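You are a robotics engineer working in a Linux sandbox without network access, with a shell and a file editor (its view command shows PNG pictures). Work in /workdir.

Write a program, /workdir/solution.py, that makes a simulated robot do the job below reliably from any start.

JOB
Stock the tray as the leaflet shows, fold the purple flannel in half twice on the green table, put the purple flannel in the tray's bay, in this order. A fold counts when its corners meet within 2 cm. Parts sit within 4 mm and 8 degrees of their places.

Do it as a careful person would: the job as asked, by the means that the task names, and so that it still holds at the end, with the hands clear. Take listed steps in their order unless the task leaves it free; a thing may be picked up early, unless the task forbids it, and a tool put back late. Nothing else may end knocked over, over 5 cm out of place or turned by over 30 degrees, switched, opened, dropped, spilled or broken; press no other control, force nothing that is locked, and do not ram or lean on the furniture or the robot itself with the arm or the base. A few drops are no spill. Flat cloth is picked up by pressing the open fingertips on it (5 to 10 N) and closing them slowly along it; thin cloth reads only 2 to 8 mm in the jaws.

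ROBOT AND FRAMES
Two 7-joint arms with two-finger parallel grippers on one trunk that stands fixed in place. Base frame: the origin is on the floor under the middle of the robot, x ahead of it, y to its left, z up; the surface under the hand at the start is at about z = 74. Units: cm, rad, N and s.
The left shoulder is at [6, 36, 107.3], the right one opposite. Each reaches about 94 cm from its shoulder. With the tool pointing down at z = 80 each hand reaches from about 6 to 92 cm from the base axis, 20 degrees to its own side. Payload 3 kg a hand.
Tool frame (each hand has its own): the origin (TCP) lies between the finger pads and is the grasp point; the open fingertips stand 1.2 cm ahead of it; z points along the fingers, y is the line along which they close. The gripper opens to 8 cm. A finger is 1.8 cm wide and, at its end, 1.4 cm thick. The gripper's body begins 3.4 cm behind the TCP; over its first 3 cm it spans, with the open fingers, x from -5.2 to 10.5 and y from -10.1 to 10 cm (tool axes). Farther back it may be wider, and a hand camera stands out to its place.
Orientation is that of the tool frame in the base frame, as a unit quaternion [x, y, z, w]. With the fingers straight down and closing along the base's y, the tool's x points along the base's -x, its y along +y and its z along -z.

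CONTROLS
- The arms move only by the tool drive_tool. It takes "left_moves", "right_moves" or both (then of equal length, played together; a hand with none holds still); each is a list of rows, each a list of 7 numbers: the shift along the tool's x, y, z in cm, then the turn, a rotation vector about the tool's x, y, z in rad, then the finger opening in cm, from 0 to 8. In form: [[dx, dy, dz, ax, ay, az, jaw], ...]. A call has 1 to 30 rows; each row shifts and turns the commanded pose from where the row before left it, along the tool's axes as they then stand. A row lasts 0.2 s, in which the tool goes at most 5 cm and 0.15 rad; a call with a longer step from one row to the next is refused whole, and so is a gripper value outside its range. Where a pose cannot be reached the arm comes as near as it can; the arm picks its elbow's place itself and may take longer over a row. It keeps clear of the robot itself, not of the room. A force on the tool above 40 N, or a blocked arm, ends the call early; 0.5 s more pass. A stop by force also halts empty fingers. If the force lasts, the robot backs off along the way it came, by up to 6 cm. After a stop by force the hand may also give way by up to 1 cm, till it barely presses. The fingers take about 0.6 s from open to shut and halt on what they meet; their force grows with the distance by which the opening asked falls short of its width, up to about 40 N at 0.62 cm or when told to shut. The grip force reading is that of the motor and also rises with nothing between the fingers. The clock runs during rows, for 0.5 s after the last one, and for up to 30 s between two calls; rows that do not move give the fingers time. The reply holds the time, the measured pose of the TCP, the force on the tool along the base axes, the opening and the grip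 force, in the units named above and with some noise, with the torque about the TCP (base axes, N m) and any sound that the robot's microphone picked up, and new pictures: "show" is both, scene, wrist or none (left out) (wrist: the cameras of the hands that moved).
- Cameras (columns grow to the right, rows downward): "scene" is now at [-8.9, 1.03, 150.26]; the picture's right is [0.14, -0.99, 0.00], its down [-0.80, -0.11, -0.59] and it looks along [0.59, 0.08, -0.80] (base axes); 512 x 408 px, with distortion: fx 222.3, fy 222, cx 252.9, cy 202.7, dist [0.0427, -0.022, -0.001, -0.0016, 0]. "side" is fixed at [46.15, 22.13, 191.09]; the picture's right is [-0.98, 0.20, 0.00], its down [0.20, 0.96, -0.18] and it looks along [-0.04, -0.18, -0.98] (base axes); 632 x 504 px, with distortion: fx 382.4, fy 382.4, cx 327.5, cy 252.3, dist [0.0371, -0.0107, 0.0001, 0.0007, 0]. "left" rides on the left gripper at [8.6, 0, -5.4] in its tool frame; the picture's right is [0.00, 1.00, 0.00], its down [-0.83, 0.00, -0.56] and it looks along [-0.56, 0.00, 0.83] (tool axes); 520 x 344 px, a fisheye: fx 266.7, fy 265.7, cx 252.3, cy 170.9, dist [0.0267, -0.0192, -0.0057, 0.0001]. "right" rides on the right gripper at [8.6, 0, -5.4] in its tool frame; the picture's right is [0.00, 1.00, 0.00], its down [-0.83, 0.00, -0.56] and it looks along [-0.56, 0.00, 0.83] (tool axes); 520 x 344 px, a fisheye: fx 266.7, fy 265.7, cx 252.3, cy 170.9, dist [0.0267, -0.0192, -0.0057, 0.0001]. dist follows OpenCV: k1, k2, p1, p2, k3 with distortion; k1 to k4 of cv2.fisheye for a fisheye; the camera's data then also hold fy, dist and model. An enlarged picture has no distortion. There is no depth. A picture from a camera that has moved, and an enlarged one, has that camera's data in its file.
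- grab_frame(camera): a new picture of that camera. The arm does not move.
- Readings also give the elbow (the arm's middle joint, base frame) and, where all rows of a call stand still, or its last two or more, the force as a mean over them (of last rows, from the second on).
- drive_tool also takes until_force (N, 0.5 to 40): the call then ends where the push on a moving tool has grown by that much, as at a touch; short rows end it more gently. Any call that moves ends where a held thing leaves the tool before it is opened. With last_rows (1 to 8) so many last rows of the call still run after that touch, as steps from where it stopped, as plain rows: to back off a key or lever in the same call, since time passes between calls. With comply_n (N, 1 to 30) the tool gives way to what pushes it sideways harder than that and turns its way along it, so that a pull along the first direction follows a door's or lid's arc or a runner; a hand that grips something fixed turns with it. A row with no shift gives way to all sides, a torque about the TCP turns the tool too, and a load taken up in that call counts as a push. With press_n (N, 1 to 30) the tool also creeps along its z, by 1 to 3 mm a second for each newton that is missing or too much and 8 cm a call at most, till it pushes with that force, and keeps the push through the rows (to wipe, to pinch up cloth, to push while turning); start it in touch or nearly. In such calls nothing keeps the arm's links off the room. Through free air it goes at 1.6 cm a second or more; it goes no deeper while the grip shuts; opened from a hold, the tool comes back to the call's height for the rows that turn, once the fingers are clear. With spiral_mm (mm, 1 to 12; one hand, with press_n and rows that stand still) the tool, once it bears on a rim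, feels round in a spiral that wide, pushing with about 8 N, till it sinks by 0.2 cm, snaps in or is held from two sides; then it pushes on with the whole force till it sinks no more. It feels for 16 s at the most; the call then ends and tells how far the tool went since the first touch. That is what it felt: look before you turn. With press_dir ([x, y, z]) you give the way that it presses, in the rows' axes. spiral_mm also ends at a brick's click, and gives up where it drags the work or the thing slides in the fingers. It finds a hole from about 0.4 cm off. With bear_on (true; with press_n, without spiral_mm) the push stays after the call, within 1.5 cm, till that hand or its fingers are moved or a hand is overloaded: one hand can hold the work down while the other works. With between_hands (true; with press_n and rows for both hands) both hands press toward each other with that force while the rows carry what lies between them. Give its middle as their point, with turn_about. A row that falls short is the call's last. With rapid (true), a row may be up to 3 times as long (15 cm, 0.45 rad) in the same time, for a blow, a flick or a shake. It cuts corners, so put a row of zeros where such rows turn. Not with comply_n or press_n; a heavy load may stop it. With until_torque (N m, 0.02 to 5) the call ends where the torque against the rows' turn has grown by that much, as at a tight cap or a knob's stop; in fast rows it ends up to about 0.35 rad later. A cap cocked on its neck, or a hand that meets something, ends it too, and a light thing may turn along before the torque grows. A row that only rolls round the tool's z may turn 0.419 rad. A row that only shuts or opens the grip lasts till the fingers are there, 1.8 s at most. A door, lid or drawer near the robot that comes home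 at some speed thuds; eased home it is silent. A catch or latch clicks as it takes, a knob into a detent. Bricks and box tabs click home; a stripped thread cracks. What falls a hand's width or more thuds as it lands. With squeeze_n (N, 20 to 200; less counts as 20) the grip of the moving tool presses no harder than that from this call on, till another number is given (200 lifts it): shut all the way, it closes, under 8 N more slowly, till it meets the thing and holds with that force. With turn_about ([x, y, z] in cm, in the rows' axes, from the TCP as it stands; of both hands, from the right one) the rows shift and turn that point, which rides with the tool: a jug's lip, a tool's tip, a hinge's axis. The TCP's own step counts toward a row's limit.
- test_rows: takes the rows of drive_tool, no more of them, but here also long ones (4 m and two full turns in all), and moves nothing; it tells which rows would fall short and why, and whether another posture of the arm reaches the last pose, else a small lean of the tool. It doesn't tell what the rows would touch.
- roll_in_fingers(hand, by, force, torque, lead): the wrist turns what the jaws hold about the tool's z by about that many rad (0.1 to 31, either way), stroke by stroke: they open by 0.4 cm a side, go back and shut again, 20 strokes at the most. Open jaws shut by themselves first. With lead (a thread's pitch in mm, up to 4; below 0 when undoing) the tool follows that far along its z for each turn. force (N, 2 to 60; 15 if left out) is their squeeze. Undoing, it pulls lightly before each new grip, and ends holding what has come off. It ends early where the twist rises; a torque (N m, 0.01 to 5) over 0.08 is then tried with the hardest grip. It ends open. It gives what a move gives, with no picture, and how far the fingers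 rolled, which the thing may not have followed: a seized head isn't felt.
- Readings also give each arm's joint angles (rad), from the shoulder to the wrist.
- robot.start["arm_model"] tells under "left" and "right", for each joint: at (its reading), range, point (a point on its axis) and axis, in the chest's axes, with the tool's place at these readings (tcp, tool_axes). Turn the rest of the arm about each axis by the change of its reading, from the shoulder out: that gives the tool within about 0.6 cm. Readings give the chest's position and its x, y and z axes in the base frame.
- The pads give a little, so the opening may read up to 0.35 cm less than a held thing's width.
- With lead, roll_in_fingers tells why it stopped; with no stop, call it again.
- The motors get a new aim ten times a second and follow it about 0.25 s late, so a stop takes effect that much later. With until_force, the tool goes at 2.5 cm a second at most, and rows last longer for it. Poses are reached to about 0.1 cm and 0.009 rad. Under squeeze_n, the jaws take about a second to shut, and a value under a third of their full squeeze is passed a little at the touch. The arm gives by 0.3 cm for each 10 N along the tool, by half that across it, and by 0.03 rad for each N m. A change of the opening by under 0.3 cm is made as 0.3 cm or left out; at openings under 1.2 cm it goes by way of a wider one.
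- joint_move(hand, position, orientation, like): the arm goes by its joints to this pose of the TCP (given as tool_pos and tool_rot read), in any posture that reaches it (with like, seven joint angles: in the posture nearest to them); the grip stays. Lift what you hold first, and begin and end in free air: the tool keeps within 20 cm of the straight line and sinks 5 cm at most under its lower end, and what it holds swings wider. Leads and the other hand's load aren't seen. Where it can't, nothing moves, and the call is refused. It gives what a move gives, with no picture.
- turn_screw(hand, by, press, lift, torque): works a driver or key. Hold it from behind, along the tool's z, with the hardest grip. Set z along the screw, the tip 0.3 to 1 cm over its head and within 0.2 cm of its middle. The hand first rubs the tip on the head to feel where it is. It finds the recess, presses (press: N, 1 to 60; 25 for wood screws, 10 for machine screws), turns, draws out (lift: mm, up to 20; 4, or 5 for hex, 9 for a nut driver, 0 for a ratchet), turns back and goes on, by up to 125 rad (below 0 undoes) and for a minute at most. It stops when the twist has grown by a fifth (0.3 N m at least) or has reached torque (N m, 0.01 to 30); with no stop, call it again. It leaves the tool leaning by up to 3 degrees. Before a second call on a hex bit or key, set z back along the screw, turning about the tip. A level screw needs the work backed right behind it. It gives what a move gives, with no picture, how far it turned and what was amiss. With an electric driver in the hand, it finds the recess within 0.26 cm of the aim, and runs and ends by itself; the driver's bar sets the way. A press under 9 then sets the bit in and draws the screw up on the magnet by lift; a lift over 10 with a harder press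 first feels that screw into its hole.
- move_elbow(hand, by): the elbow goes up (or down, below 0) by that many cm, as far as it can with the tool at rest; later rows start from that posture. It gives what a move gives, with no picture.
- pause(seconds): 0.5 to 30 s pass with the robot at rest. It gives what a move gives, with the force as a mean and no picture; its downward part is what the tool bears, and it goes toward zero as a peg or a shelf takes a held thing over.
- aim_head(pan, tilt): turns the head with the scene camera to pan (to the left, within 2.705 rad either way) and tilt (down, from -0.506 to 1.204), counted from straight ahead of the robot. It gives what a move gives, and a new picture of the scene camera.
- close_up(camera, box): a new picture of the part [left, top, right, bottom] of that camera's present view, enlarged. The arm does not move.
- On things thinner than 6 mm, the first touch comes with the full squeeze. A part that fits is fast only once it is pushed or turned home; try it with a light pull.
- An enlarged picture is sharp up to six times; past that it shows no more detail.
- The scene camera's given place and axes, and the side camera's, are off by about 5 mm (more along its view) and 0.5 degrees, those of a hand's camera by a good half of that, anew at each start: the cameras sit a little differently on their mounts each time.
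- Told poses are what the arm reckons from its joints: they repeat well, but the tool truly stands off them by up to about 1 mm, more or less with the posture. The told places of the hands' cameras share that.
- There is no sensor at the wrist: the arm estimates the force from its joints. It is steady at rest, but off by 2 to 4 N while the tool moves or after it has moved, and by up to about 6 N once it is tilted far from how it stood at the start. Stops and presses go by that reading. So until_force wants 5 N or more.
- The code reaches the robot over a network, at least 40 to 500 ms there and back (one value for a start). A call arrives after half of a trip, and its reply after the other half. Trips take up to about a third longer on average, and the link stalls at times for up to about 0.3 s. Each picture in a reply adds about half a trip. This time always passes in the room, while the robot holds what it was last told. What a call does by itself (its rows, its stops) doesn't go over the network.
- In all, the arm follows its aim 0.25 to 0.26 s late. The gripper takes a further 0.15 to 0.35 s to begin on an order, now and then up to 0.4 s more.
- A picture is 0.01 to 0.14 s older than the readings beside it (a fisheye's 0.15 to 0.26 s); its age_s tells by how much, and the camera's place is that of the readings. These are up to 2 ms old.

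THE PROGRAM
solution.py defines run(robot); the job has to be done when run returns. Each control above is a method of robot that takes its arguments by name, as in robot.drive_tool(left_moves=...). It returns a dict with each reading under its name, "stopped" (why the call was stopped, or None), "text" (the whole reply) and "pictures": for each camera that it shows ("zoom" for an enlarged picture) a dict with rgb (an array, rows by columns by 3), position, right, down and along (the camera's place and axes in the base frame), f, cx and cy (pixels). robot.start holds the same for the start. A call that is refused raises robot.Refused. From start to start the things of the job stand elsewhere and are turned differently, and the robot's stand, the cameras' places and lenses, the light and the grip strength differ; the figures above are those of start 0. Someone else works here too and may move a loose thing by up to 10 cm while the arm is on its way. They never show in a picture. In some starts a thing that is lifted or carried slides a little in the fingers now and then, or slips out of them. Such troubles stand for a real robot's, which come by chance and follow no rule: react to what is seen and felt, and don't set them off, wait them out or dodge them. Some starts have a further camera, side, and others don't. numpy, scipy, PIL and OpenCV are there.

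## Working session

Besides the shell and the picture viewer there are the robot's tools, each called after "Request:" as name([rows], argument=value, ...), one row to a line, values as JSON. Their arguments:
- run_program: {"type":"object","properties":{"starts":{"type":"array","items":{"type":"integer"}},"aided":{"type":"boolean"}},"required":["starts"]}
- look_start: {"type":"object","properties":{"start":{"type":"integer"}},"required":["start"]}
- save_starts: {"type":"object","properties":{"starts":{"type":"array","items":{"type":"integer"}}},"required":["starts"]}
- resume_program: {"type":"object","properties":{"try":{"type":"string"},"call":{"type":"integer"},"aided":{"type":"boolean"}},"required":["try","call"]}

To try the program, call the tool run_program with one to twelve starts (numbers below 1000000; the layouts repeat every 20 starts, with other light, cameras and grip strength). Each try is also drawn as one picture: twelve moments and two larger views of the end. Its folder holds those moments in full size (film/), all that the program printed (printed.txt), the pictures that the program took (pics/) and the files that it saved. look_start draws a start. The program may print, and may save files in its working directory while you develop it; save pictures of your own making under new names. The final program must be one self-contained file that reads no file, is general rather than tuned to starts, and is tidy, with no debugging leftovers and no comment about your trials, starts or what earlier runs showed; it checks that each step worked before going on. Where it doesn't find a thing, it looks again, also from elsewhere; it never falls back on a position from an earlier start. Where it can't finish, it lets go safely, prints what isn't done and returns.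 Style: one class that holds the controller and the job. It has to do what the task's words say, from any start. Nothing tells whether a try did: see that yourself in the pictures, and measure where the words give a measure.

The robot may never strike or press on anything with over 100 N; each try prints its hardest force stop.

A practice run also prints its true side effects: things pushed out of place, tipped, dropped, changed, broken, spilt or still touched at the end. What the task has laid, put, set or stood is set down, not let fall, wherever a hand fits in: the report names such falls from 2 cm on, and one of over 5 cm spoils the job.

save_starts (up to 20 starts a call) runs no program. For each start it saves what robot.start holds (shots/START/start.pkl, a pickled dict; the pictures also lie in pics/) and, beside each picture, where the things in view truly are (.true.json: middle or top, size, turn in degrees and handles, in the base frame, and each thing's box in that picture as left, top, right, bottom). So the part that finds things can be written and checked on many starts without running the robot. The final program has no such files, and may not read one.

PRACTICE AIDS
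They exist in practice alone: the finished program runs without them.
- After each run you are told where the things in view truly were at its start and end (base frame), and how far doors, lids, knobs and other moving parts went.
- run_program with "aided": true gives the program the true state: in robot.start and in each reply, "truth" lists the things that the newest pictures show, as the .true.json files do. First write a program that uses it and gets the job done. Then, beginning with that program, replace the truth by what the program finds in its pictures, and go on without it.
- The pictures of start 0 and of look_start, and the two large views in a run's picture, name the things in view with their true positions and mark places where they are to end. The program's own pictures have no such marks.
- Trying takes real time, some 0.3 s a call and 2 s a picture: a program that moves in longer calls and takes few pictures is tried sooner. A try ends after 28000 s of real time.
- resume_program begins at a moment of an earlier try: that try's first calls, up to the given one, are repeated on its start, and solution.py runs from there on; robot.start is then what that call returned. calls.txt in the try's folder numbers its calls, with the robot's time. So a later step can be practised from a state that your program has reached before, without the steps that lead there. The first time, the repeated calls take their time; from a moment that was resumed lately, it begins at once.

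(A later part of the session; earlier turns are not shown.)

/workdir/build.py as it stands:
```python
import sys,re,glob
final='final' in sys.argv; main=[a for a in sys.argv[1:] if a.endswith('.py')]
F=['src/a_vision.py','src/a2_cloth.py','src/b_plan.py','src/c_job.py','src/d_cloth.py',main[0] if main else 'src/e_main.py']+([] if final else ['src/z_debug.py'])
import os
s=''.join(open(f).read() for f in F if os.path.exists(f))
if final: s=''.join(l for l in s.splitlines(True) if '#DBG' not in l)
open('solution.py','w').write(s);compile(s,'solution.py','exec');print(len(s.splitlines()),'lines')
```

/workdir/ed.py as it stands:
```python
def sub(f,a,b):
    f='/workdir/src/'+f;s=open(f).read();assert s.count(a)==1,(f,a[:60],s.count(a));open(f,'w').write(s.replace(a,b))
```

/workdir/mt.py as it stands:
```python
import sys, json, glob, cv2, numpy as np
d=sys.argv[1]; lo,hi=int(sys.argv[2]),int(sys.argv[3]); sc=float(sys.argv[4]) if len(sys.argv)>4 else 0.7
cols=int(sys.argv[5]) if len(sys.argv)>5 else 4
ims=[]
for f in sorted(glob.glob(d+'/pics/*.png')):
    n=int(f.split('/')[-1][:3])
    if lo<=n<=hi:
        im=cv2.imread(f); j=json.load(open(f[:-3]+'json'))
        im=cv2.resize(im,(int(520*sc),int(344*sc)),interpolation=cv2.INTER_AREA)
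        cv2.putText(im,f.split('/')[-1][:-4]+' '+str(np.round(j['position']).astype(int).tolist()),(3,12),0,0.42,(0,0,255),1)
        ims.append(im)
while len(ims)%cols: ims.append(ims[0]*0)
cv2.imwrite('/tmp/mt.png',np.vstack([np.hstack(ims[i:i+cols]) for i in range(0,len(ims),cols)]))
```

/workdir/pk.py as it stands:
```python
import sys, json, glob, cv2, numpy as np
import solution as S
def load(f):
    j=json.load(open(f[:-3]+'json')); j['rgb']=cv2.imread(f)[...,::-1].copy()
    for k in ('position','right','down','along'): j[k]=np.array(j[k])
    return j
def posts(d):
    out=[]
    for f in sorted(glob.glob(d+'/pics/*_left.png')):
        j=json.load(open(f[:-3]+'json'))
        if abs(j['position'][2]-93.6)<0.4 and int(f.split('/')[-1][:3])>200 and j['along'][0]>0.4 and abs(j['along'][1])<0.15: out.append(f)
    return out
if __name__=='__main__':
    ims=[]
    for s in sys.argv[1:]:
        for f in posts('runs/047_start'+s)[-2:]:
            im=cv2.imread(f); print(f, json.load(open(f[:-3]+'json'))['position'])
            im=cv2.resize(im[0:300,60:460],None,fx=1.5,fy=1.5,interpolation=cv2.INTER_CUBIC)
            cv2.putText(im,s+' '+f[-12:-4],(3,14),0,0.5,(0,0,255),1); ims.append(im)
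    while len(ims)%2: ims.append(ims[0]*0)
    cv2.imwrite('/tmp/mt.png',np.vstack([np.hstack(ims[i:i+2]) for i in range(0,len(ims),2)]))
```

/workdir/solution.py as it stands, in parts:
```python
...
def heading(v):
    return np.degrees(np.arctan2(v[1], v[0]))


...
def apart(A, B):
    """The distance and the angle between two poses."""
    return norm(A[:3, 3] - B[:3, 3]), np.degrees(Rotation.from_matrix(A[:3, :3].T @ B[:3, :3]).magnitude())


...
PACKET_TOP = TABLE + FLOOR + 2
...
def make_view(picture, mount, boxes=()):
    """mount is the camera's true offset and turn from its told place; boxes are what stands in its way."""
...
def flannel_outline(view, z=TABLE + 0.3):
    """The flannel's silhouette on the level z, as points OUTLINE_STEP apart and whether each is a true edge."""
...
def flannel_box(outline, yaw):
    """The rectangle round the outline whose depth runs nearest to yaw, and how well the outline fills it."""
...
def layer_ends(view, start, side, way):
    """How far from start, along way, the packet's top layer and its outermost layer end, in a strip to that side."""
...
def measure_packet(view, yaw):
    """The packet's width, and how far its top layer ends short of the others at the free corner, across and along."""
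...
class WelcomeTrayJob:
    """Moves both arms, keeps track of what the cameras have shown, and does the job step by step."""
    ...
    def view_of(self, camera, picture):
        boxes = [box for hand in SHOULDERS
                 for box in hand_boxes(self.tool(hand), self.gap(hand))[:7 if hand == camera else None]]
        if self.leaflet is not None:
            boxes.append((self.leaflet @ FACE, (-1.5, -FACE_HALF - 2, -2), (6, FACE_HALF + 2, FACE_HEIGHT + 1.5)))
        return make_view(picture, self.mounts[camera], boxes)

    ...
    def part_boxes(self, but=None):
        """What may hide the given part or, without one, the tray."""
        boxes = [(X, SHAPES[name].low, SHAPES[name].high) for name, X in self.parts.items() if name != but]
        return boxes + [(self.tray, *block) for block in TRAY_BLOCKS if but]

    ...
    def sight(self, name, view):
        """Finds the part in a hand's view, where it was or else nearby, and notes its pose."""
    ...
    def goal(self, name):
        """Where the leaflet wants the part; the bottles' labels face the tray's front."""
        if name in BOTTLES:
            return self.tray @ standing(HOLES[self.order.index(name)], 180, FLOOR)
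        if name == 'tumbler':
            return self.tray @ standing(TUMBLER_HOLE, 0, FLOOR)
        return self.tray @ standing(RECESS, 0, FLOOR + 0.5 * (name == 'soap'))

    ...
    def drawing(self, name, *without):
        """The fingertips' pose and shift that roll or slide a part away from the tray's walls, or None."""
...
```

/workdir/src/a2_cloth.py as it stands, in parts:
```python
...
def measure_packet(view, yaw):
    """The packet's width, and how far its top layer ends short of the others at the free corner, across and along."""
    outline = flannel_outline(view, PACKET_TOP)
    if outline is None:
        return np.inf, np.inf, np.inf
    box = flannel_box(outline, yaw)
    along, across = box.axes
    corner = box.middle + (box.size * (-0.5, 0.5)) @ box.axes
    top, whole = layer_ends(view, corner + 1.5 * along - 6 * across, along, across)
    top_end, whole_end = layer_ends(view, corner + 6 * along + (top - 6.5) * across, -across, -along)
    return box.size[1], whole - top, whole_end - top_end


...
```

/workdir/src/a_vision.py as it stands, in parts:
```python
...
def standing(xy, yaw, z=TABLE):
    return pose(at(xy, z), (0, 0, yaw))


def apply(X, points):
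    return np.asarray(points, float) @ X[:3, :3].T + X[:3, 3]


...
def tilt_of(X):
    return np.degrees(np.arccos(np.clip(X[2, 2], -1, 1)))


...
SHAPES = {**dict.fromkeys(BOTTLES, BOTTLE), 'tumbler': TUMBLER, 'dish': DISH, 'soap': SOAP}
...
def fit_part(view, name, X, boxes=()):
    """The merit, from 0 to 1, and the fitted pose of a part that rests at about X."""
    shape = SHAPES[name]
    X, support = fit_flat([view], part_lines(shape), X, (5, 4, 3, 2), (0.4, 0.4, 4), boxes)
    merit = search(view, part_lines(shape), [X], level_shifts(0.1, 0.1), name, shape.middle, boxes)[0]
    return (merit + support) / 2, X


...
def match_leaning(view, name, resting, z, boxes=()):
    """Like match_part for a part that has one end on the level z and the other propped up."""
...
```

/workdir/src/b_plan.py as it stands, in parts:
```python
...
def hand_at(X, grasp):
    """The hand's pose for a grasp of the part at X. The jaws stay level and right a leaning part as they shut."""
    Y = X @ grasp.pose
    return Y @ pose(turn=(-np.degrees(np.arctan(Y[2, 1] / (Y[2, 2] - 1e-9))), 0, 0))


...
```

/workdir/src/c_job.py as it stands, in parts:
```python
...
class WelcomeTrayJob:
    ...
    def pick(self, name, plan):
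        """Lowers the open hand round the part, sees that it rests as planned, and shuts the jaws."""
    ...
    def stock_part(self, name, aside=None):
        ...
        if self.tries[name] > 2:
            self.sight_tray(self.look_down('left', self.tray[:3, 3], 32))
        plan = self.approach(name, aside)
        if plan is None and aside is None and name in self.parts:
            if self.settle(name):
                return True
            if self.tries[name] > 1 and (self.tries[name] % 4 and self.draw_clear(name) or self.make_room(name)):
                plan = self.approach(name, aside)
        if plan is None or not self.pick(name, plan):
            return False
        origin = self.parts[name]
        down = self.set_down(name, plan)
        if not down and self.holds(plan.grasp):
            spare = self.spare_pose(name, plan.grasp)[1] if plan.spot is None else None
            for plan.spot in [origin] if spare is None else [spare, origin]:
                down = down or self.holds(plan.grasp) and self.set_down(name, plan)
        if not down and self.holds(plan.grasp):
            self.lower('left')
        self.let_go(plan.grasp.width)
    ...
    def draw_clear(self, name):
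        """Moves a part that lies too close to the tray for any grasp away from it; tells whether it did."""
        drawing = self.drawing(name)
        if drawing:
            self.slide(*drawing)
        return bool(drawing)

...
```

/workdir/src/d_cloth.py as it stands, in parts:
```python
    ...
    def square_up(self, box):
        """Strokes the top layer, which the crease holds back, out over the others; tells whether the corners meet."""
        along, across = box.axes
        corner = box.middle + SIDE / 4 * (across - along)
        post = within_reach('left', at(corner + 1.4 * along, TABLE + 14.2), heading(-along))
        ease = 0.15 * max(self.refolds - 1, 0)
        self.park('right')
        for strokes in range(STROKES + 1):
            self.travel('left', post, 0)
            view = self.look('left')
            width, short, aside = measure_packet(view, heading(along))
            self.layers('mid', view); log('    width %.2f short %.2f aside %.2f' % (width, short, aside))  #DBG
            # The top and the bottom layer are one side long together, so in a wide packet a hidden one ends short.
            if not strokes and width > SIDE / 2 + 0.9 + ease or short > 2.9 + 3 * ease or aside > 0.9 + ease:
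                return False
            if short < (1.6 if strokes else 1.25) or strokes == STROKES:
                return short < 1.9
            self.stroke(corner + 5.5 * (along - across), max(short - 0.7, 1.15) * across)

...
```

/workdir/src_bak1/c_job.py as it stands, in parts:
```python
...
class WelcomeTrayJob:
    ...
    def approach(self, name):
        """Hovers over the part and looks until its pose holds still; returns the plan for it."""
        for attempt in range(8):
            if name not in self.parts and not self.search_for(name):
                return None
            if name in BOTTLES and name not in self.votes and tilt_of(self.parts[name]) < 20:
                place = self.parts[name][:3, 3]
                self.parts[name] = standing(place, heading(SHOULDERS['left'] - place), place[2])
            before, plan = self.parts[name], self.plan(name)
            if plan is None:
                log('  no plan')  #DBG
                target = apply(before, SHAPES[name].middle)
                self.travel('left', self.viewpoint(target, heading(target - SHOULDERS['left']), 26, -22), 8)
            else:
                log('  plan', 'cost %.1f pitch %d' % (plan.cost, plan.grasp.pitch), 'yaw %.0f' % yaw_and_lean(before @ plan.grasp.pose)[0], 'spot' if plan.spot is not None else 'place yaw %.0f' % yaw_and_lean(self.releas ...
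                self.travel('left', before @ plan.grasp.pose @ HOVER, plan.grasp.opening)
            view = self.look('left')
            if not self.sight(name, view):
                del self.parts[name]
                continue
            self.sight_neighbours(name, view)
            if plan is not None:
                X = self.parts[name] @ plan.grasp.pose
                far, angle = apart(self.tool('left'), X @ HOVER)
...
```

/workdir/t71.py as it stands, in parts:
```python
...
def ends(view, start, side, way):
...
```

Request:
run_program(starts=[222,223,224,225,226,227,228,229,230,231])

```text
start 222: the program ran to its end; ended at 522 s after 264 calls; force stops 0; side effects: none; picture: runs/049_start222/film.png
truly, at the start (base frame, cm): little green bottle middle [58.2, 55.4, 78.0], turned -56.0 degrees; little pink bottle middle [39.1, 16.6, 78.0], turned -89.0 degrees; little black bottle middle [43.3, 51.1, 78.0], turned 84.0 degrees; little yellow bottle middle [43.6, 24.1, 78.0], turned 106.0 degrees; blue tumbler middle [39.4, 37.2, 78.0], turned -2.0 degrees; soap dish middle [40.3, 6.9, 75.0], turned 65.0 degrees; guest soap middle [47.7, -7.1, 75.2], turned -67.0 degrees; purple flannel middle [63.6, -27.2, 75.5], its own corners [[61.7, -21.7, 74.3], [51.4, -34.0, 74.4], [57.7, -36.2, 74.3], [76.8, -26.5, 74.3]], 39% lying open; green table top [73.4, 0.0, 74.0], turned -90.0 degrees; tray's bay top [60.4, 19.9, 74.6], turned -90.0 degrees; welcome tray middle [60.4, 27.0, 75.4], turned -90.0 degrees; leaflet middle [88.6, 35.3, 87.3], turned -90.0 degrees
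truly, at the end (base frame, cm): little green bottle middle [68.6, 42.2, 78.6], turned -90.0 degrees; little pink bottle middle [63.2, 42.2, 78.6], turned -92.0 degrees; little black bottle middle [57.8, 42.3, 78.6], turned -88.0 degrees; little yellow bottle middle [52.4, 42.2, 78.6], turned -88.0 degrees; blue tumbler middle [65.6, 35.2, 78.6], turned 22.0 degrees; soap dish middle [55.5, 35.2, 75.6], turned 90.0 degrees; guest soap middle [55.4, 35.0, 76.3], turned 92.0 degrees; purple flannel middle [60.1, 19.0, 76.0], its own corners [[66.9, 11.9, 74.9], [67.2, 12.4, 76.9], [66.4, 11.6, 76.0], [66.8, 11.7, 75.4]], 26% lying open; green table top [73.4, 0.0, 74.0], turned -90.0 degrees; tray's bay top [60.4, 19.9, 74.6], turned -90.0 degrees
The tray is stocked and holds the folded flannel.

start 223: the program ran to its end; ended at 1004 s after 442 calls; force stops 1, the hardest at 40 N; side effects: none; picture: runs/049_start223/film.png
truly, at the start (base frame, cm): little green bottle middle [50.6, 54.3, 78.0], turned 170.0 degrees; little pink bottle middle [38.9, 34.5, 78.0], turned 73.0 degrees; little black bottle middle [32.6, 32.2, 78.0], turned -124.0 degrees; little yellow bottle middle [34.8, 43.4, 78.0], turned -115.0 degrees; blue tumbler middle [38.2, 22.4, 78.0], turned -110.0 degrees; soap dish middle [37.1, 14.3, 75.0], turned -78.0 degrees; guest soap middle [46.4, 0.0, 75.2], turned 138.0 degrees; purple flannel middle [56.2, -26.9, 76.0], its own corners [[52.6, -22.4, 74.3], [49.3, -35.6, 75.9], [54.9, -35.1, 77.4], [68.5, -22.1, 74.3]], 34% lying open; green table top [68.4, 5.0, 74.0], turned -90.0 degrees; tray's bay top [55.4, 24.9, 74.6], turned -90.0 degrees; welcome tray middle [55.4, 32.0, 75.4], turned -90.0 degrees
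truly, at the end (base frame, cm): little green bottle middle [63.6, 47.2, 78.6], turned -90.0 degrees; little pink bottle middle [58.2, 47.3, 78.6], turned -89.0 degrees; little black bottle middle [52.8, 47.1, 78.6], turned -89.0 degrees; little yellow bottle middle [47.4, 47.2, 78.6], turned -89.0 degrees; blue tumbler middle [60.5, 40.2, 78.6], turned -76.0 degrees; soap dish middle [50.5, 40.2, 75.6], turned -91.0 degrees; guest soap middle [50.5, 40.2, 76.3], turned -91.0 degrees; purple flannel middle [55.1, 24.4, 76.0], its own corners [[61.0, 17.8, 74.9], [61.4, 17.5, 75.4], [61.5, 16.0, 76.2], [61.6, 16.8, 76.7]], 26% lying open; green table top [68.4, 5.0, 74.0], turned -90.0 degrees; tray's bay top [55.4, 24.9, 74.6], turned -90.0 degrees
The tray is stocked and holds the folded flannel.

start 224: the program ran to its end; ended at 527 s after 271 calls; force stops 0; side effects: none; picture: runs/049_start224/film.png
truly, at the start (base frame, cm): little green bottle middle [39.4, 11.0, 78.0], turned 143.0 degrees; little pink bottle middle [38.3, 37.4, 78.0], turned -60.0 degrees; little black bottle middle [40.8, 17.6, 78.0], turned 5.0 degrees; little yellow bottle middle [38.1, 50.6, 78.0], turned -32.0 degrees; blue tumbler middle [49.1, -3.2, 78.0], turned 36.0 degrees; soap dish middle [35.1, 25.9, 75.0], turned 10.0 degrees; guest soap middle [41.1, 1.7, 75.2], turned -179.0 degrees; purple flannel middle [51.1, -22.9, 75.6], its own corners [[46.7, -19.5, 74.3], [44.3, -35.5, 74.4], [50.0, -32.8, 74.9], [62.5, -14.4, 74.3]], 38% lying open; green table top [68.4, 5.0, 74.0], turned -90.0 degrees; tray's bay top [55.4, 24.8, 74.6], turned -90.0 degrees; welcome tray middle [55.4, 32.0, 75.4], turned -90.0 degrees; leaflet middle [88.8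, 22.7, 87.3], turned -73.0 degrees
truly, at the end (base frame, cm): little green bottle middle [63.5, 47.1, 78.6], turned -89.0 degrees; little pink bottle middle [58.2, 47.1, 78.6], turned -93.0 degrees; little black bottle middle [52.8, 47.1, 78.6], turned -90.0 degrees; little yellow bottle middle [47.3, 47.1, 78.6], turned -92.0 degrees; blue tumbler middle [60.7, 40.2, 78.6], turned 96.0 degrees; soap dish middle [50.4, 40.2, 75.6], turned -91.0 degrees; guest soap middle [50.5, 40.2, 76.3], turned -89.0 degrees; purple flannel middle [55.5, 24.0, 75.9], its own corners [[61.9, 16.7, 74.9], [61.9, 17.7, 77.5], [61.9, 16.4, 76.6], [62.2, 16.5, 75.4]], 26% lying open; green table top [68.4, 5.0, 74.0], turned -90.0 degrees; tray's bay top [55.4, 24.8, 74.6], turned -90.0 degrees
The tray is stocked and holds the folded flannel.

start 225: the program ran to its end; ended at 767 s after 352 calls; force stops 0; side effects: none; picture: runs/049_start225/film.png
truly, at the start (base frame, cm): little green bottle middle [40.3, 41.5, 78.0], turned 28.0 degrees; little pink bottle middle [32.2, 32.5, 78.0], turned -89.0 degrees; little black bottle middle [35.1, 41.7, 78.0], turned -120.0 degrees; little yellow bottle middle [30.7, 25.0, 78.0], turned 122.0 degrees; blue tumbler middle [36.3, 16.6, 78.0], turned -85.0 degrees; soap dish middle [38.8, 29.1, 75.0], turned -165.0 degrees; guest soap middle [36.8, 3.5, 75.2], turned 164.0 degrees; purple flannel middle [47.6, -34.4, 75.7], its own corners [[44.0, -30.0, 74.3], [37.0, -44.0, 74.4], [46.4, -41.7, 75.0], [59.8, -29.4, 74.3]], 39% lying open; green table top [68.4, -5.0, 74.0], turned -90.0 degrees; tray's bay top [55.4, 14.8, 74.6], turned -90.0 degrees; welcome tray middle [55.4, 22.0, 75.4],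 turned -90.0 degrees; leaflet middle [87.7, 11.8, 87.3], turned -106.0 degrees
truly, at the end (base frame, cm): little green bottle middle [63.5, 37.1, 78.6], turned -92.0 degrees; little pink bottle middle [58.2, 37.2, 78.6], turned -92.0 degrees; little black bottle middle [52.8, 37.1, 78.6], turned -91.0 degrees; little yellow bottle middle [47.4, 37.2, 78.6], turned -88.0 degrees; blue tumbler middle [60.7, 30.2, 78.6], turned -54.0 degrees; soap dish middle [50.4, 30.2, 75.6], turned 90.0 degrees; guest soap middle [50.4, 30.2, 76.3], turned -89.0 degrees; purple flannel middle [55.3, 14.2, 76.0], its own corners [[61.8, 7.2, 75.2], [62.1, 7.7, 74.9], [62.8, 8.1, 77.5], [62.4, 7.3, 76.7]], 26% lying open; green table top [68.4, -5.0, 74.0], turned -90.0 degrees; tray's bay top [55.4, 14.8, 74.6], turned -90.0 degrees
The tray is stocked and holds the folded flannel.

start 226: the program ran to its end; ended at 564 s after 274 calls; force stops 0; side effects: none; picture: runs/049_start226/film.png
truly, at the start (base frame, cm): little green bottle middle [43.8, 15.6, 78.0], turned 133.0 degrees; little pink bottle middle [43.4, 50.2, 78.0], turned -17.0 degrees; little black bottle middle [45.4, 57.9, 78.0], turned 121.0 degrees; little yellow bottle middle [42.5, 38.5, 78.0], turned -16.0 degrees; blue tumbler middle [39.0, 27.2, 78.0], turned -111.0 degrees; soap dish middle [52.8, 7.6, 75.0], turned -112.0 degrees; guest soap middle [41.6, 1.8, 75.2], turned -121.0 degrees; purple flannel middle [54.8, -29.4, 75.6], its own corners [[49.4, -26.8, 74.3], [51.0, -42.8, 74.4], [57.0, -39.6, 74.3], [64.0, -19.9, 74.3]], 39% lying open; green table top [73.4, 5.0, 74.0], turned -90.0 degrees; tray's bay top [60.4, 24.8, 74.6], turned -90.0 degrees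; welcome tray middle [60.4, 32.0, 75.4], turned -90.0 degrees
truly, at the end (base frame, cm): little green bottle middle [68.6, 47.1, 78.6], turned -90.0 degrees; little pink bottle middle [63.2, 47.1, 78.6], turned -93.0 degrees; little black bottle middle [57.6, 47.1, 78.6], turned -88.0 degrees; little yellow bottle middle [52.3, 47.3, 78.6], turned -89.0 degrees; blue tumbler middle [65.6, 40.2, 78.6], turned -80.0 degrees; soap dish middle [55.5, 40.3, 75.6], turned -90.0 degrees; guest soap middle [55.4, 40.2, 76.3], turned -89.0 degrees; purple flannel middle [60.4, 23.5, 76.0], its own corners [[67.7, 17.6, 77.3], [67.7, 16.5, 77.4], [68.2, 17.6, 75.8], [67.2, 17.4, 74.9]], 25% lying open; green table top [73.4, 5.0, 74.0], turned -90.0 degrees; tray's bay top [60.4, 24.8, 74.6], turned -90.0 degrees
The tray is stocked and holds the folded flannel.

start 227: the program ran to its end; ended at 1179 s after 455 calls; force stops 1, the hardest at 40 N; side effects: none; picture: runs/049_start227/film.png
truly, at the start (base frame, cm): little green bottle middle [35.5, 39.3, 78.0], turned 28.0 degrees; little pink bottle middle [41.4, 25.4, 78.0], turned 18.0 degrees; little black bottle middle [40.9, 16.5, 78.0], turned -74.0 degrees; little yellow bottle middle [42.7, 30.8, 78.0], turned 151.0 degrees; blue tumbler middle [40.9, 8.7, 78.0], turned -91.0 degrees; soap dish middle [44.1, 39.2, 75.0], turned 12.0 degrees; guest soap middle [51.8, -0.3, 75.2], turned -179.0 degrees; purple flannel middle [57.9, -29.1, 75.8], its own corners [[55.1, -24.2, 74.3], [47.0, -37.5, 74.4], [53.2, -37.9, 77.8], [71.0, -26.7, 74.3]], 37% lying open; green table top [73.4, 0.0, 74.0], turned -90.0 degrees; tray's bay top [60.4, 19.8, 74.6], turned -90.0 degrees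; welcome tray middle [60.4, 27.0, 75.4], turned -90.0 degrees
truly, at the end (base frame, cm): little green bottle middle [68.6, 42.2, 78.6], turned -88.0 degrees; little pink bottle middle [63.2, 42.1, 78.6], turned -92.0 degrees; little black bottle middle [57.7, 42.2, 78.6], turned -88.0 degrees; little yellow bottle middle [52.4, 42.2, 78.6], turned -91.0 degrees; blue tumbler middle [65.6, 35.2, 78.6], turned -63.0 degrees; soap dish middle [55.4, 35.1, 75.6], turned 90.0 degrees; guest soap middle [55.4, 35.2, 76.3], turned -90.0 degrees; purple flannel middle [60.5, 18.9, 76.0], its own corners [[66.9, 12.0, 75.7], [67.4, 11.9, 76.9], [68.3, 12.9, 77.0], [67.5, 11.8, 74.9]], 26% lying open; green table top [73.4, 0.0, 74.0], turned -90.0 degrees; tray's bay top [60.4, 19.8, 74.6], turned -90.0 degrees
The tray is stocked and holds the folded flannel.

start 228: the program ran to its end; ended at 749 s after 318 calls; force stops 0; side effects: none; picture: runs/049_start228/film.png
truly, at the start (base frame, cm): little green bottle middle [46.2, 22.8, 78.0], turned -93.0 degrees; little pink bottle middle [41.4, 25.8, 78.0], turned -86.0 degrees; little black bottle middle [46.0, 35.8, 78.0], turned 0.0 degrees; little yellow bottle middle [43.6, 0.6, 78.0], turned -10.0 degrees; blue tumbler middle [41.7, 10.5, 78.0], turned -17.0 degrees; soap dish middle [45.1, -9.2, 75.0], turned -90.0 degrees; guest soap middle [50.9, -24.7, 75.2], turned -153.0 degrees; purple flannel middle [53.4, -37.8, 75.6], its own corners [[51.1, -32.6, 74.3], [41.1, -44.6, 74.4], [47.4, -44.0, 74.9], [66.2, -37.4, 74.4]], 37% lying open; green table top [73.4, -10.0, 74.0], turned -90.0 degrees; tray's bay top [60.4, 9.9, 74.6], turned -90.0 degrees; welcome tray middle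 [60.4, 17.0, 75.4], turned -90.0 degrees
truly, at the end (base frame, cm): little green bottle middle [68.6, 32.2, 78.6], turned -89.0 degrees; little pink bottle middle [63.2, 32.1, 78.6], turned -92.0 degrees; little black bottle middle [57.7, 32.3, 78.6], turned -95.0 degrees; little yellow bottle middle [52.3, 32.1, 78.6], turned -91.0 degrees; blue tumbler middle [65.6, 25.1, 78.6], turned 12.0 degrees; soap dish middle [55.5, 25.2, 75.6], turned -90.0 degrees; guest soap middle [55.5, 25.2, 76.3], turned -89.0 degrees; purple flannel middle [60.7, 8.5, 75.9], its own corners [[67.5, 2.1, 77.2], [67.4, 0.8, 77.2], [68.0, 1.6, 75.5], [67.1, 1.9, 74.9]], 26% lying open; green table top [73.4, -10.0, 74.0], turned -90.0 degrees; tray's bay top [60.4, 9.8, 74.6], turned -90.0 degrees
The tray is stocked and holds the folded flannel.

start 229: the program ran to its end; ended at 615 s after 295 calls; force stops 0; side effects: none; picture: runs/049_start229/film.png
truly, at the start (base frame, cm): little green bottle middle [55.3, 47.7, 78.0], turned 178.0 degrees; little pink bottle middle [49.8, 19.7, 78.0], turned -100.0 degrees; little black bottle middle [45.7, 12.5, 78.0], turned -35.0 degrees; little yellow bottle middle [42.7, 39.5, 78.0], turned -11.0 degrees; blue tumbler middle [45.2, 30.8, 78.0], turned 169.0 degrees; soap dish middle [46.4, 1.0, 75.0], turned 106.0 degrees; guest soap middle [48.4, -9.3, 75.2], turned 105.0 degrees; purple flannel middle [62.0, -33.9, 75.8], its own corners [[58.8, -29.4, 74.3], [51.1, -43.1, 74.4], [58.0, -41.5, 77.9], [75.5, -30.2, 74.3]], 38% lying open; green table top [78.4, -5.0, 74.0], turned -90.0 degrees; tray's bay top [65.4, 14.9, 74.6], turned -90.0 degrees; welcome tray middle [65.4, 22.0, 75.4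], turned -90.0 degrees; leaflet middle [92.3, 20.4, 87.3], turned -86.0 degrees
truly, at the end (base frame, cm): little green bottle middle [73.5, 37.2, 78.6], turned -88.0 degrees; little pink bottle middle [68.2, 37.1, 78.6], turned -92.0 degrees; little black bottle middle [62.7, 37.1, 78.6], turned -91.0 degrees; little yellow bottle middle [57.4, 37.1, 78.6], turned -92.0 degrees; blue tumbler middle [70.7, 30.1, 78.6], turned 138.0 degrees; soap dish middle [60.4, 30.2, 75.6], turned 90.0 degrees; guest soap middle [60.5, 30.2, 76.3], turned 91.0 degrees; purple flannel middle [65.6, 13.7, 76.0], its own corners [[71.9, 6.1, 76.3], [71.7, 7.1, 77.3], [72.5, 6.5, 74.9], [72.0, 6.1, 75.3]], 25% lying open; green table top [78.4, -5.0, 74.0], turned -90.0 degrees; tray's bay top [65.4, 14.8, 74.6], turned -90.0 degrees
The tray is stocked and holds the folded flannel.

start 230: the program ran to its end; ended at 942 s after 398 calls; force stops 0; side effects: none; picture: runs/049_start230/film.png
truly, at the start (base frame, cm): little green bottle middle [49.0, 60.7, 78.0], turned 80.0 degrees; little pink bottle middle [46.5, 55.5, 78.0], turned 176.0 degrees; little black bottle middle [42.5, 32.6, 78.0], turned -27.0 degrees; little yellow bottle middle [45.8, 42.8, 78.0], turned 30.0 degrees; blue tumbler middle [41.7, 23.0, 78.0], turned 93.0 degrees; soap dish middle [40.0, 11.6, 75.0], turned -92.0 degrees; guest soap middle [52.8, -13.4, 75.2], turned 47.0 degrees; purple flannel middle [62.4, -35.1, 75.8], its own corners [[58.3, -30.5, 74.3], [53.1, -46.2, 74.4], [62.0, -42.3, 75.1], [74.0, -28.7, 74.3]], 39% lying open; green table top [73.4, 0.0, 74.0], turned -90.0 degrees; tray's bay top [60.4, 19.8, 74.6], turned -90.0 degrees; welcome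 tray middle [60.4, 27.0, 75.4], turned -90.0 degrees
truly, at the end (base frame, cm): little green bottle middle [68.6, 42.3, 78.6], turned -90.0 degrees; little pink bottle middle [63.2, 42.1, 78.6], turned -89.0 degrees; little black bottle middle [57.7, 42.2, 78.6], turned -91.0 degrees; little yellow bottle middle [52.4, 42.1, 78.6], turned -91.0 degrees; blue tumbler middle [65.7, 35.1, 78.6], turned 62.0 degrees; soap dish middle [46.2, 20.6, 76.4], turned -90.0 degrees; guest soap middle [69.8, -12.0, 75.2], turned -6.0 degrees; purple flannel middle [60.7, 18.8, 75.9], its own corners [[67.5, 12.3, 77.8], [67.5, 11.8, 77.5], [67.8, 11.7, 75.4], [67.4, 11.8, 74.9]], 25% lying open; green table top [73.4, 0.0, 74.0], turned -90.0 degrees; tray's bay top [60.4, 19.8, 74.6], turned -90.0 degrees
Not in its place: the dish, the soap

start 231: the program ran to its end; ended at 781 s after 312 calls; force stops 0; side effects: none; picture: runs/049_start231/film.png
truly, at the start (base frame, cm): little green bottle middle [44.9, 22.7, 78.0], turned 7.0 degrees; little pink bottle middle [49.2, 13.4, 78.0], turned -25.0 degrees; little black bottle middle [60.4, 38.5, 78.0], turned 171.0 degrees; little yellow bottle middle [46.2, 42.9, 78.0], turned -2.0 degrees; blue tumbler middle [48.2, 2.9, 78.0], turned -83.0 degrees; soap dish middle [50.8, -16.4, 75.0], turned -113.0 degrees; guest soap middle [62.7, -13.5, 75.2], turned -11.0 degrees; purple flannel middle [62.2, -43.1, 75.7], its own corners [[59.9, -38.1, 74.3], [50.5, -51.3, 74.4], [57.7, -52.2, 74.8], [75.0, -40.9, 74.3]], 38% lying open; green table top [78.4, -10.0, 74.0], turned -90.0 degrees; tray's bay top [65.4, 9.8, 74.6], turned -90.0 degrees; welcome tray middle [65.4, 17.0, 75.4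], turned -90.0 degrees; leaflet middle [95.6, 12.0, 87.3], turned -91.0 degrees
truly, at the end (base frame, cm): little green bottle middle [73.5, 32.2, 78.6], turned -88.0 degrees; little pink bottle middle [68.2, 32.1, 78.6], turned -93.0 degrees; little black bottle middle [62.8, 32.2, 78.6], turned -91.0 degrees; little yellow bottle middle [57.3, 32.2, 78.6], turned -93.0 degrees; blue tumbler middle [70.7, 25.2, 78.6], turned -53.0 degrees; soap dish middle [60.5, 25.3, 75.6], turned -91.0 degrees; guest soap middle [60.4, 25.1, 76.3], turned 91.0 degrees; purple flannel middle [64.8, 9.0, 76.0], its own corners [[71.2, 2.6, 75.5], [71.7, 2.2, 75.9], [73.3, 3.2, 76.0], [72.2, 2.2, 74.9]], 27% lying open; green table top [78.4, -10.0, 74.0], turned -90.0 degrees; tray's bay top [65.4, 9.8, 74.6], turned -90.0 degrees
The tray is stocked and holds the folded flannel.
```

```bash
cd /workdir && cat > t77.py <<'EOF'
from pk import *
from solution import *
for s in range(222,232):
    out=[]
    for f in posts('runs/049_start%d'%s):
        view=make_view(load(f),np.zeros(6),[]); yaw=heading(-view.picture['along'])
        o=flannel_outline(view,PACKET_TOP); box=flannel_box(o,yaw); al,ac=box.axes
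        c0=box.middle+(-box.size[0]/2,box.size[1]/2)@box.axes
        t1,w1=layer_ends(view,c0+1.5*al-6*ac,al,ac); t2,w2=layer_ends(view,c0+6*al+(t1-6.5)*ac,-ac,-al)
        P=(o.points-c0)@box.axes.T; strip=(P[:,1]>w1-6.5)&(P[:,0]<5)
        out.append(f[-12:-9]+' w%.2f s%.2f a%.2f n%.2f d%.1f'%(*measure_packet(view,yaw),P[strip,0].min()-(6-t2),box.size[0]))
    print(s,out)
EOF
python3 t77.py; python3 - <<'EOF'
import json,glob
for f in sorted(glob.glob('runs/049_start230/pics/*.json')):
    n=int(f.split('/')[-1][:3])
    if 130<n<330: j=json.load(open(f)); print(f.split('/')[-1][:5],[round(v) for v in j['position']],end=';')
EOF
python3 mt.py runs/049_start230 150 260 0.5 5
```

```text
222 ['301 w15.79 s0.90 a0.15 n1.20 d12.6']
223 ['357 w16.22 s2.10 a0.10 n0.72 d12.2', '485 w15.56 s1.35 a0.15 n0.35 d11.7', '492 w15.50 s0.75 a0.15 n0.29 d11.6']
224 ['308 w15.53 s1.25 a0.10 n0.34 d12.2']
225 ['396 w15.06 s0.90 a0.10 n0.92 d12.4']
226 ['307 w15.46 s1.55 a0.15 n0.11 d11.7', '314 w15.67 s1.25 a0.20 n-0.04 d11.9']
227 ['352 w16.03 s2.65 a0.05 n1.00 d12.3', '505 w14.96 s1.20 a0.10 n1.13 d12.9']
228 ['354 w15.72 s1.60 a0.05 n0.16 d12.4', '360 w15.89 s1.45 a0.10 n0.16 d12.4']
229 ['335 w14.68 s1.10 a0.20 n-0.06 d12.2']
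230 ['438 w15.50 s1.35 a0.10 n0.05 d12.2', '445 w15.40 s0.70 a0.10 n0.10 d12.7']
231 ['354 w15.87 s0.55 a0.10 n1.65 d13.1']
131_l [34, 19, 86];135_l [57, 35, 91];140_l [57, 35, 94];143_l [37, 14, 92];146_l [37, 17, 85];152_l [47, 26, 97];154_l [44, 23, 92];160_l [54, 28, 105];162_l [44, 23, 92];168_l [54, 28, 105];170_l [44, 23, 92];172_l [34, 20, 86];175_s [-9, 1, 151];176_s [-9, 1, 151];177_z [-9, 1, 151];178_z [-9, 1, 151];179_z [-9, 1, 151];181_l [44, 23, 92];183_l [44, 23, 92];189_l [54, 28, 105];191_l [44, 23, 92];197_l [54, 28, 105];199_l [44, 23, 92];205_l [54, 28, 105];207_l [44, 23, 92];213_l [54, 28, 105];215_l [44, 23, 92];220_l [54, 28, 105];223_l [44, 23, 92];228_l [55, 38, 103];230_s [-9, 1, 151];231_s [-9, 1, 151];234_r [51, 8, 94];236_r [45, 13, 96];238_r [58, 0, 103];241_r [51, 6, 110];247_s [-9, 1, 151];248_s [-9, 1, 151];250_r [58, -36, 126];253_r [47, -41, 90];255_r [47, -40, 83];263_r [41, -51, 127];265_r [74, -57, 90];267_r [74, -58, 83];276_r [49, -20, 125];279_r [76, -28, 90];281_l [46, -3, 90];283_r [76, -27, 83];284_l [47, -3, 83];298_r [46, -14, 127];301_r [47, -32, 90];303_l [47, 7, 90];305_r [48, -31, 83];306_l [48, 7, 83];314_l [56, 8, 86];315_r [55, -30, 86];322_r [46, -14, 127];324_r [48, -32, 90];326_l [46, 6, 90];328_r [48, -31, 83];329_l [46, 7, 83];
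```

View /tmp/mt.png

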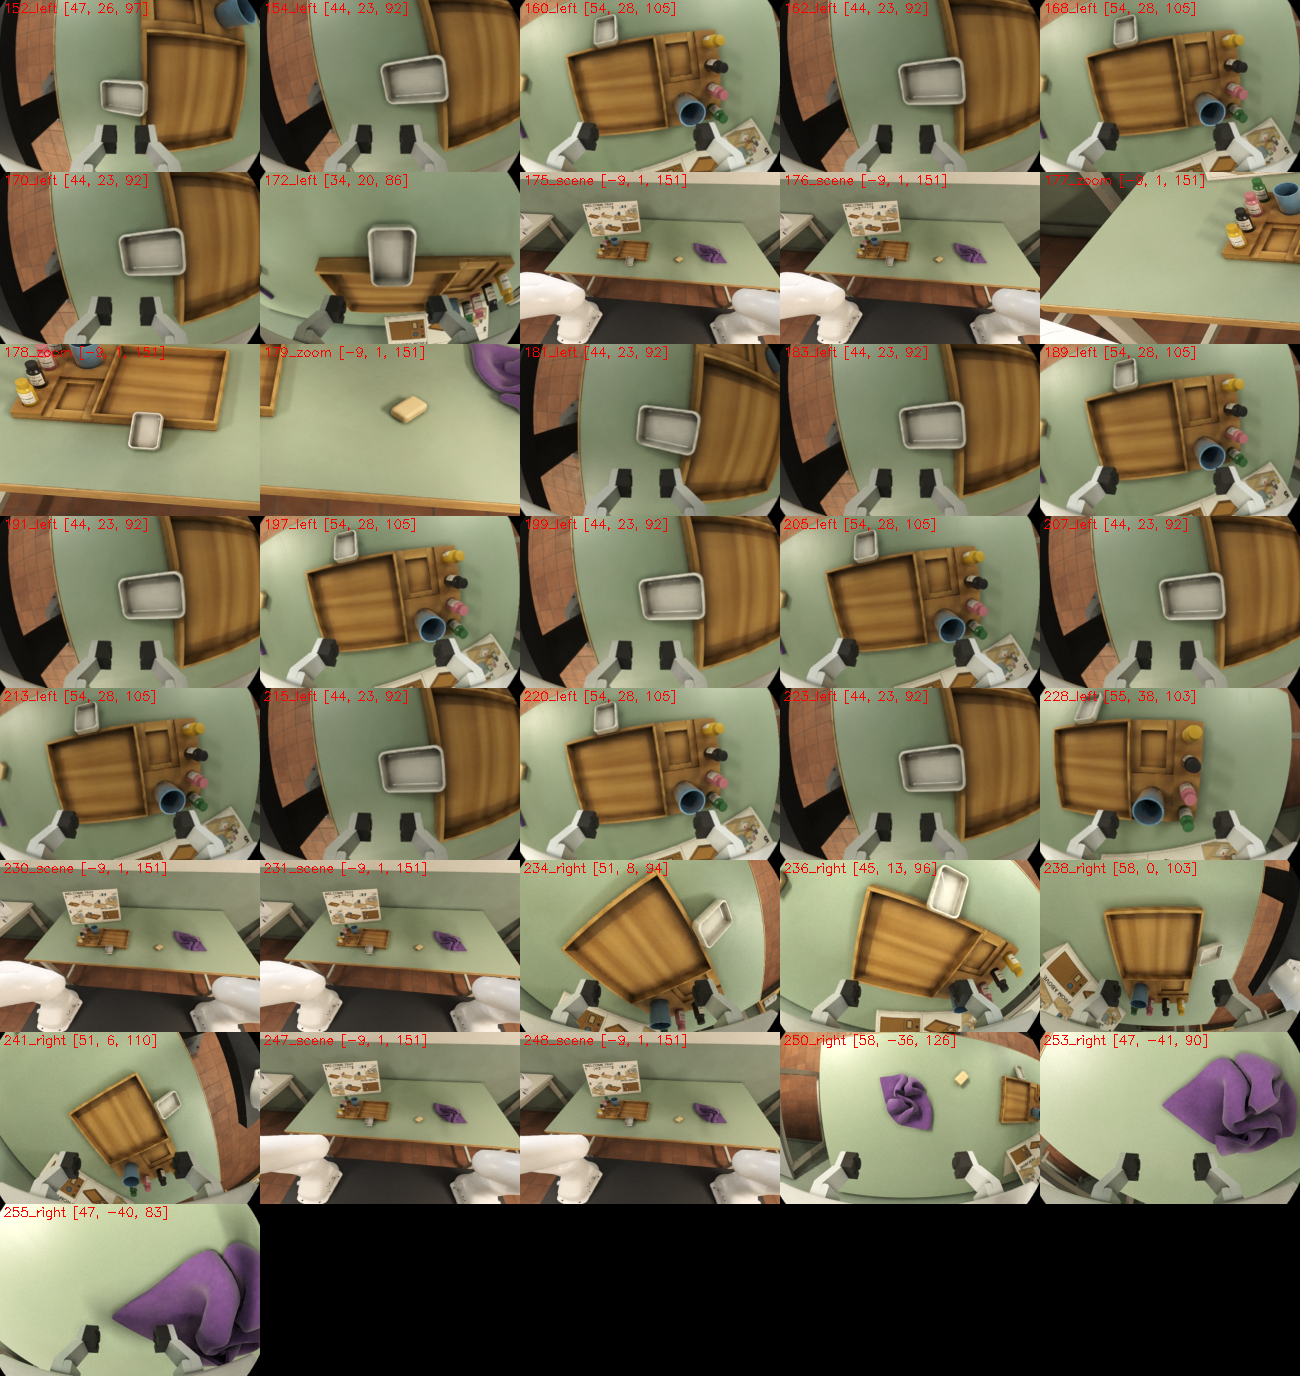

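```bash
cd /workdir && cat > t78.py <<'EOF'
from pk import *
from solution import *
from types import SimpleNamespace as NS
np.set_printoptions(precision=2,suppress=True)
def tool_of(p):
    z=-0.56*p['down']+0.83*p['along']; x=-0.83*p['down']-0.56*p['along']; y=p['right']
    X=np.eye(4); X[:3,:3]=Rotation.from_matrix(np.stack([x,y,z],1)).as_matrix(); X[:3,3]=p['position']-X[:3,:3]@(8.6,0,-5.4); return X
X0=standing((55.4,35.1),0,74.6)
for n in (152,154,162,170,172,191):
    p=load('runs/049_start230/pics/%d_left.png'%n); T=tool_of(p)
    job=WelcomeTrayJob(NS(start={'left_tool_pos':T[:3,3],'left_tool_rot':Rotation.from_matrix(T[:3,:3]).as_quat(),'left_finger_gap':2.3,'right_tool_pos':(50,-60,120),'right_tool_rot':(0,1,0,0),'right_finger_gap':8}))
    job.tray=standing((60.4,27.0),0,74); job.order=['yellow','black','pink','green']; job.front=34.5; job.left=77; job.leaflet=standing((91.5,41),16,74)
    job.parts={n:job.goal(n) for n in job.order+['tumbler']}; job.stocked=set(job.parts); job.parts['dish']=X0; job.tries['dish']=4
    job.spare_spots=[np.array([41.,45,74]),np.array([41.,0,74])]
    view=job.view_of('left',p); ok=job.sight('dish',view); X=X0=job.parts['dish']
    plan=job.plan('dish',None)
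    print(n,ok,'%.2f'%fit_part(view,'dish',X,job.part_boxes('dish'))[0],apply(X,SHAPES['dish'].middle),'tilt %.0f'%tilt_of(X),X[:3,2],'tool',T[:3,3],'%.0f'%tilt_of(T), plan and (hand_at(X,plan.grasp)[:3,3],plan.grasp.pitch,plan.grasp.opening))
    lean=match_leaning(view,'dish',X,74,job.part_boxes('dish')); print('     leaning %.2f'%lean[0],apply(lean[1],SHAPES['dish'].middle),'%.0f'%tilt_of(lean[1]), job.drawing('dish') and (job.drawing('dish')[0][:3,3],job.drawing('dish')[1]))
EOF
python3 t78.py; sed -n '/^def match_leaning/,/^def [a-ln-z]/p' src/a_vision.py | head -24; sed -n 70,77p src/b_plan.py; awk '$2>235 && $2<300' runs/049_start230/calls.txt | awk '{printf "%s:%s:%s ", $1,$2,substr($4,1,5)}'
```

```text
152 True 0.67 [46.55 19.54 75.  ] tilt 0 [0. 0. 1.] tool [46.83 19.88 88.32] 156 (array([43.06, 20.27, 76.42]), -24, 2.2)
     leaning 0.67 [46.6  19.77 75.95] 13 (array([46.85, 19.56, 77.1 ]), array([-3.49, -0.28]))
154 True 0.81 [46.76 19.68 75.86] tilt 29 [-0.31  0.38  0.87] tool [42.52 17.33 83.32] 156 (array([46.51, 19.99, 76.56]), 0, 6.6)
     leaning 0.78 [46.66 19.86 75.93] 18 (array([47.06, 19.71, 79.83]), array([-3.49, -0.26]))
162 True 0.80 [46.73 19.71 75.86] tilt 29 [-0.31  0.38  0.87] tool [42.89 17.31 83.29] 156 (array([46.48, 20.02, 76.56]), 0, 6.6)
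     leaning 0.77 [46.66 19.85 75.87] 18 (array([47.03, 19.73, 79.83]), array([-3.49, -0.26]))
170 True 0.82 [46.73 19.7  75.86] tilt 29 [-0.32  0.38  0.87] tool [42.82 17.18 83.36] 156 (array([46.48, 20.01, 76.56]), 0, 6.6)
     leaning 0.77 [46.64 19.87 75.92] 18 (array([47.03, 19.73, 79.83]), array([-3.49, -0.26]))
172 False 0.47 [46.73 19.7  75.86] tilt 29 [-0.32  0.38  0.87] tool [44.08 19.67 83.75] 162 (array([46.48, 20.01, 76.56]), 0, 6.6)
     leaning 0.65 [46.88 20.05 75.62] 6 (array([47.03, 19.73, 79.83]), array([-3.49, -0.26]))
191 True 0.81 [46.68 19.78 75.86] tilt 29 [-0.32  0.38  0.87] tool [42.85 17.19 83.41] 156 (array([46.43, 20.08, 76.56]), 0, 6.6)
     leaning 0.77 [46.58 19.96 75.92] 17 (array([46.98, 19.8 , 79.83]), array([-3.49, -0.27]))
def match_leaning(view, name, resting, z, boxes=()):
    """Like match_part for a part that has one end on the level z and the other propped up."""
    shape = SHAPES[name]
    lines, middle, poses = part_lines(shape), apply(resting, shape.middle), []
    for yaw, way, lean in itertools.product(span(20, 10), range(0, 360, 45), (16, 32)):
        X = pose(middle, at(lean * bearing(way), 0)) @ pose(turn=(0, 0, yaw)) @ pose(-middle) @ resting
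        poses.append(raised(X, z - apply(X, np.vstack(shape.pieces))[:, 2].min()))
    start = search(view, lines, poses, level_shifts(2.1, 0.3), name, shape.middle, boxes)[1]
    middle = apply(start, shape.middle)

    def place(x):
        return pose(middle + x[:3], x[3:]) @ pose(-middle) @ start

    X = place(fit_edges([view], lines, place, (0.4, 0.4, 0.2, 6, 6, 6), (6, 5, 4, 3, 2), boxes)[0])
    return fit_part(view, name, X, boxes)


def find_tray(view):
              for grasp in grasp_family((x, 0, z), (90, -90), 0.25, 2.2, (pitch,), final)]
             + grasp_family((0, 0, 1.8), (0, 180), 4.95, 6.6, PITCHES[:4])),
    'soap': (grasp_family((0, 0, 2.9), (0, 180), 3.52, 5.2, (0,), 0)
             + grasp_family((0, 0, 1.8), (0, 180), 3.52, 5.2, PITCHES[:4])
             + grasp_family((0, 0, 1.8), (90, -90), 5.52, 7.2, PITCHES[:4])
             + grasp_family((0, 0, 1.2), (90, -90), 5.52, 7.2, (-68, -78, 55))),
}

113:235.4:drive 114:235.7:grab_ 115:240.1:drive 116:240.4:grab_ 117:241.7:drive 118:244.8:drive 119:245.2:grab_ 120:247.1:drive 121:249.7:drive 122:251.3:drive 123:253.4:drive 124:253.8:grab_ 125:257.1:drive 126:257.4:grab_ 127:260.5:drive 128:263.6:drive 129:265.0:drive 130:269.0:drive 131:269.3:grab_ 132:273.7:drive 133:274.0:grab_ 134:277.1:drive 135:280.3:drive 136:281.7:drive 137:285.7:drive 138:286.0:grab_ 139:290.4:drive 140:290.7:grab_ 141:296.3:drive 142:296.6:grab_ 
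```

```bash
cd /workdir && python3 - <<'EOF'
from ed import sub
sub('c_job.py', """        if plan is None or not self.pick(name, plan):
            return False
""", """        if plan is None:
            return False
        if not self.pick(name, plan):
            if self.tries[name] > 2 and not SHAPES[name].round and apart(self.parts[name], self.goal(name))[0] > 5:
                self.draw_clear(name)
            return False
""")
sub('a2_cloth.py', """    return box.size[1], whole - top, whole_end - top_end
""", """    ends, sides = box.axes @ (outline.points - corner).T
    overhang = ends[sides > whole - 6.5].min(initial=5) - (6 - top_end)
    # From the hand's slanted view, the lower layers look about half a centimetre shorter than they are.
    return box.size[1], whole - top, max(whole_end - top_end + 0.5, overhang)
""")
sub('a2_cloth.py', '''"""The packet's width, and how far its top layer ends short of the others at the free corner, across and along."""''',
 '''"""The packet's width, and how far its top layer's free corner lies short of the others and aside of them."""''')
sub('d_cloth.py', "aside > 0.9 + ease", "aside > 1.4 + ease")
EOF
python3 build.py final && awk 'length>121 {print FNR": "length}' solution.py; cp solution.py final_v3.py; python3 t77.py; grep -n "TRIES =" solution.py
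```

```text
2117 lines
222 ['301 w15.79 s0.90 a1.20 n1.20 d12.6']
223 ['357 w16.22 s2.10 a0.72 n0.72 d12.2', '485 w15.56 s1.35 a0.65 n0.35 d11.7', '492 w15.50 s0.75 a0.65 n0.29 d11.6']
224 ['308 w15.53 s1.25 a0.60 n0.34 d12.2']
225 ['396 w15.06 s0.90 a0.92 n0.92 d12.4']
226 ['307 w15.46 s1.55 a0.65 n0.11 d11.7', '314 w15.67 s1.25 a0.70 n-0.04 d11.9']
227 ['352 w16.03 s2.65 a1.00 n1.00 d12.3', '505 w14.96 s1.20 a1.13 n1.13 d12.9']
228 ['354 w15.72 s1.60 a0.55 n0.16 d12.4', '360 w15.89 s1.45 a0.60 n0.16 d12.4']
229 ['335 w14.68 s1.10 a0.70 n-0.06 d12.2']
230 ['438 w15.50 s1.35 a0.60 n0.05 d12.2', '445 w15.40 s0.70 a0.60 n0.10 d12.7']
231 ['354 w15.87 s0.55 a1.65 n1.65 d13.1']
767:TRIES = 9
```

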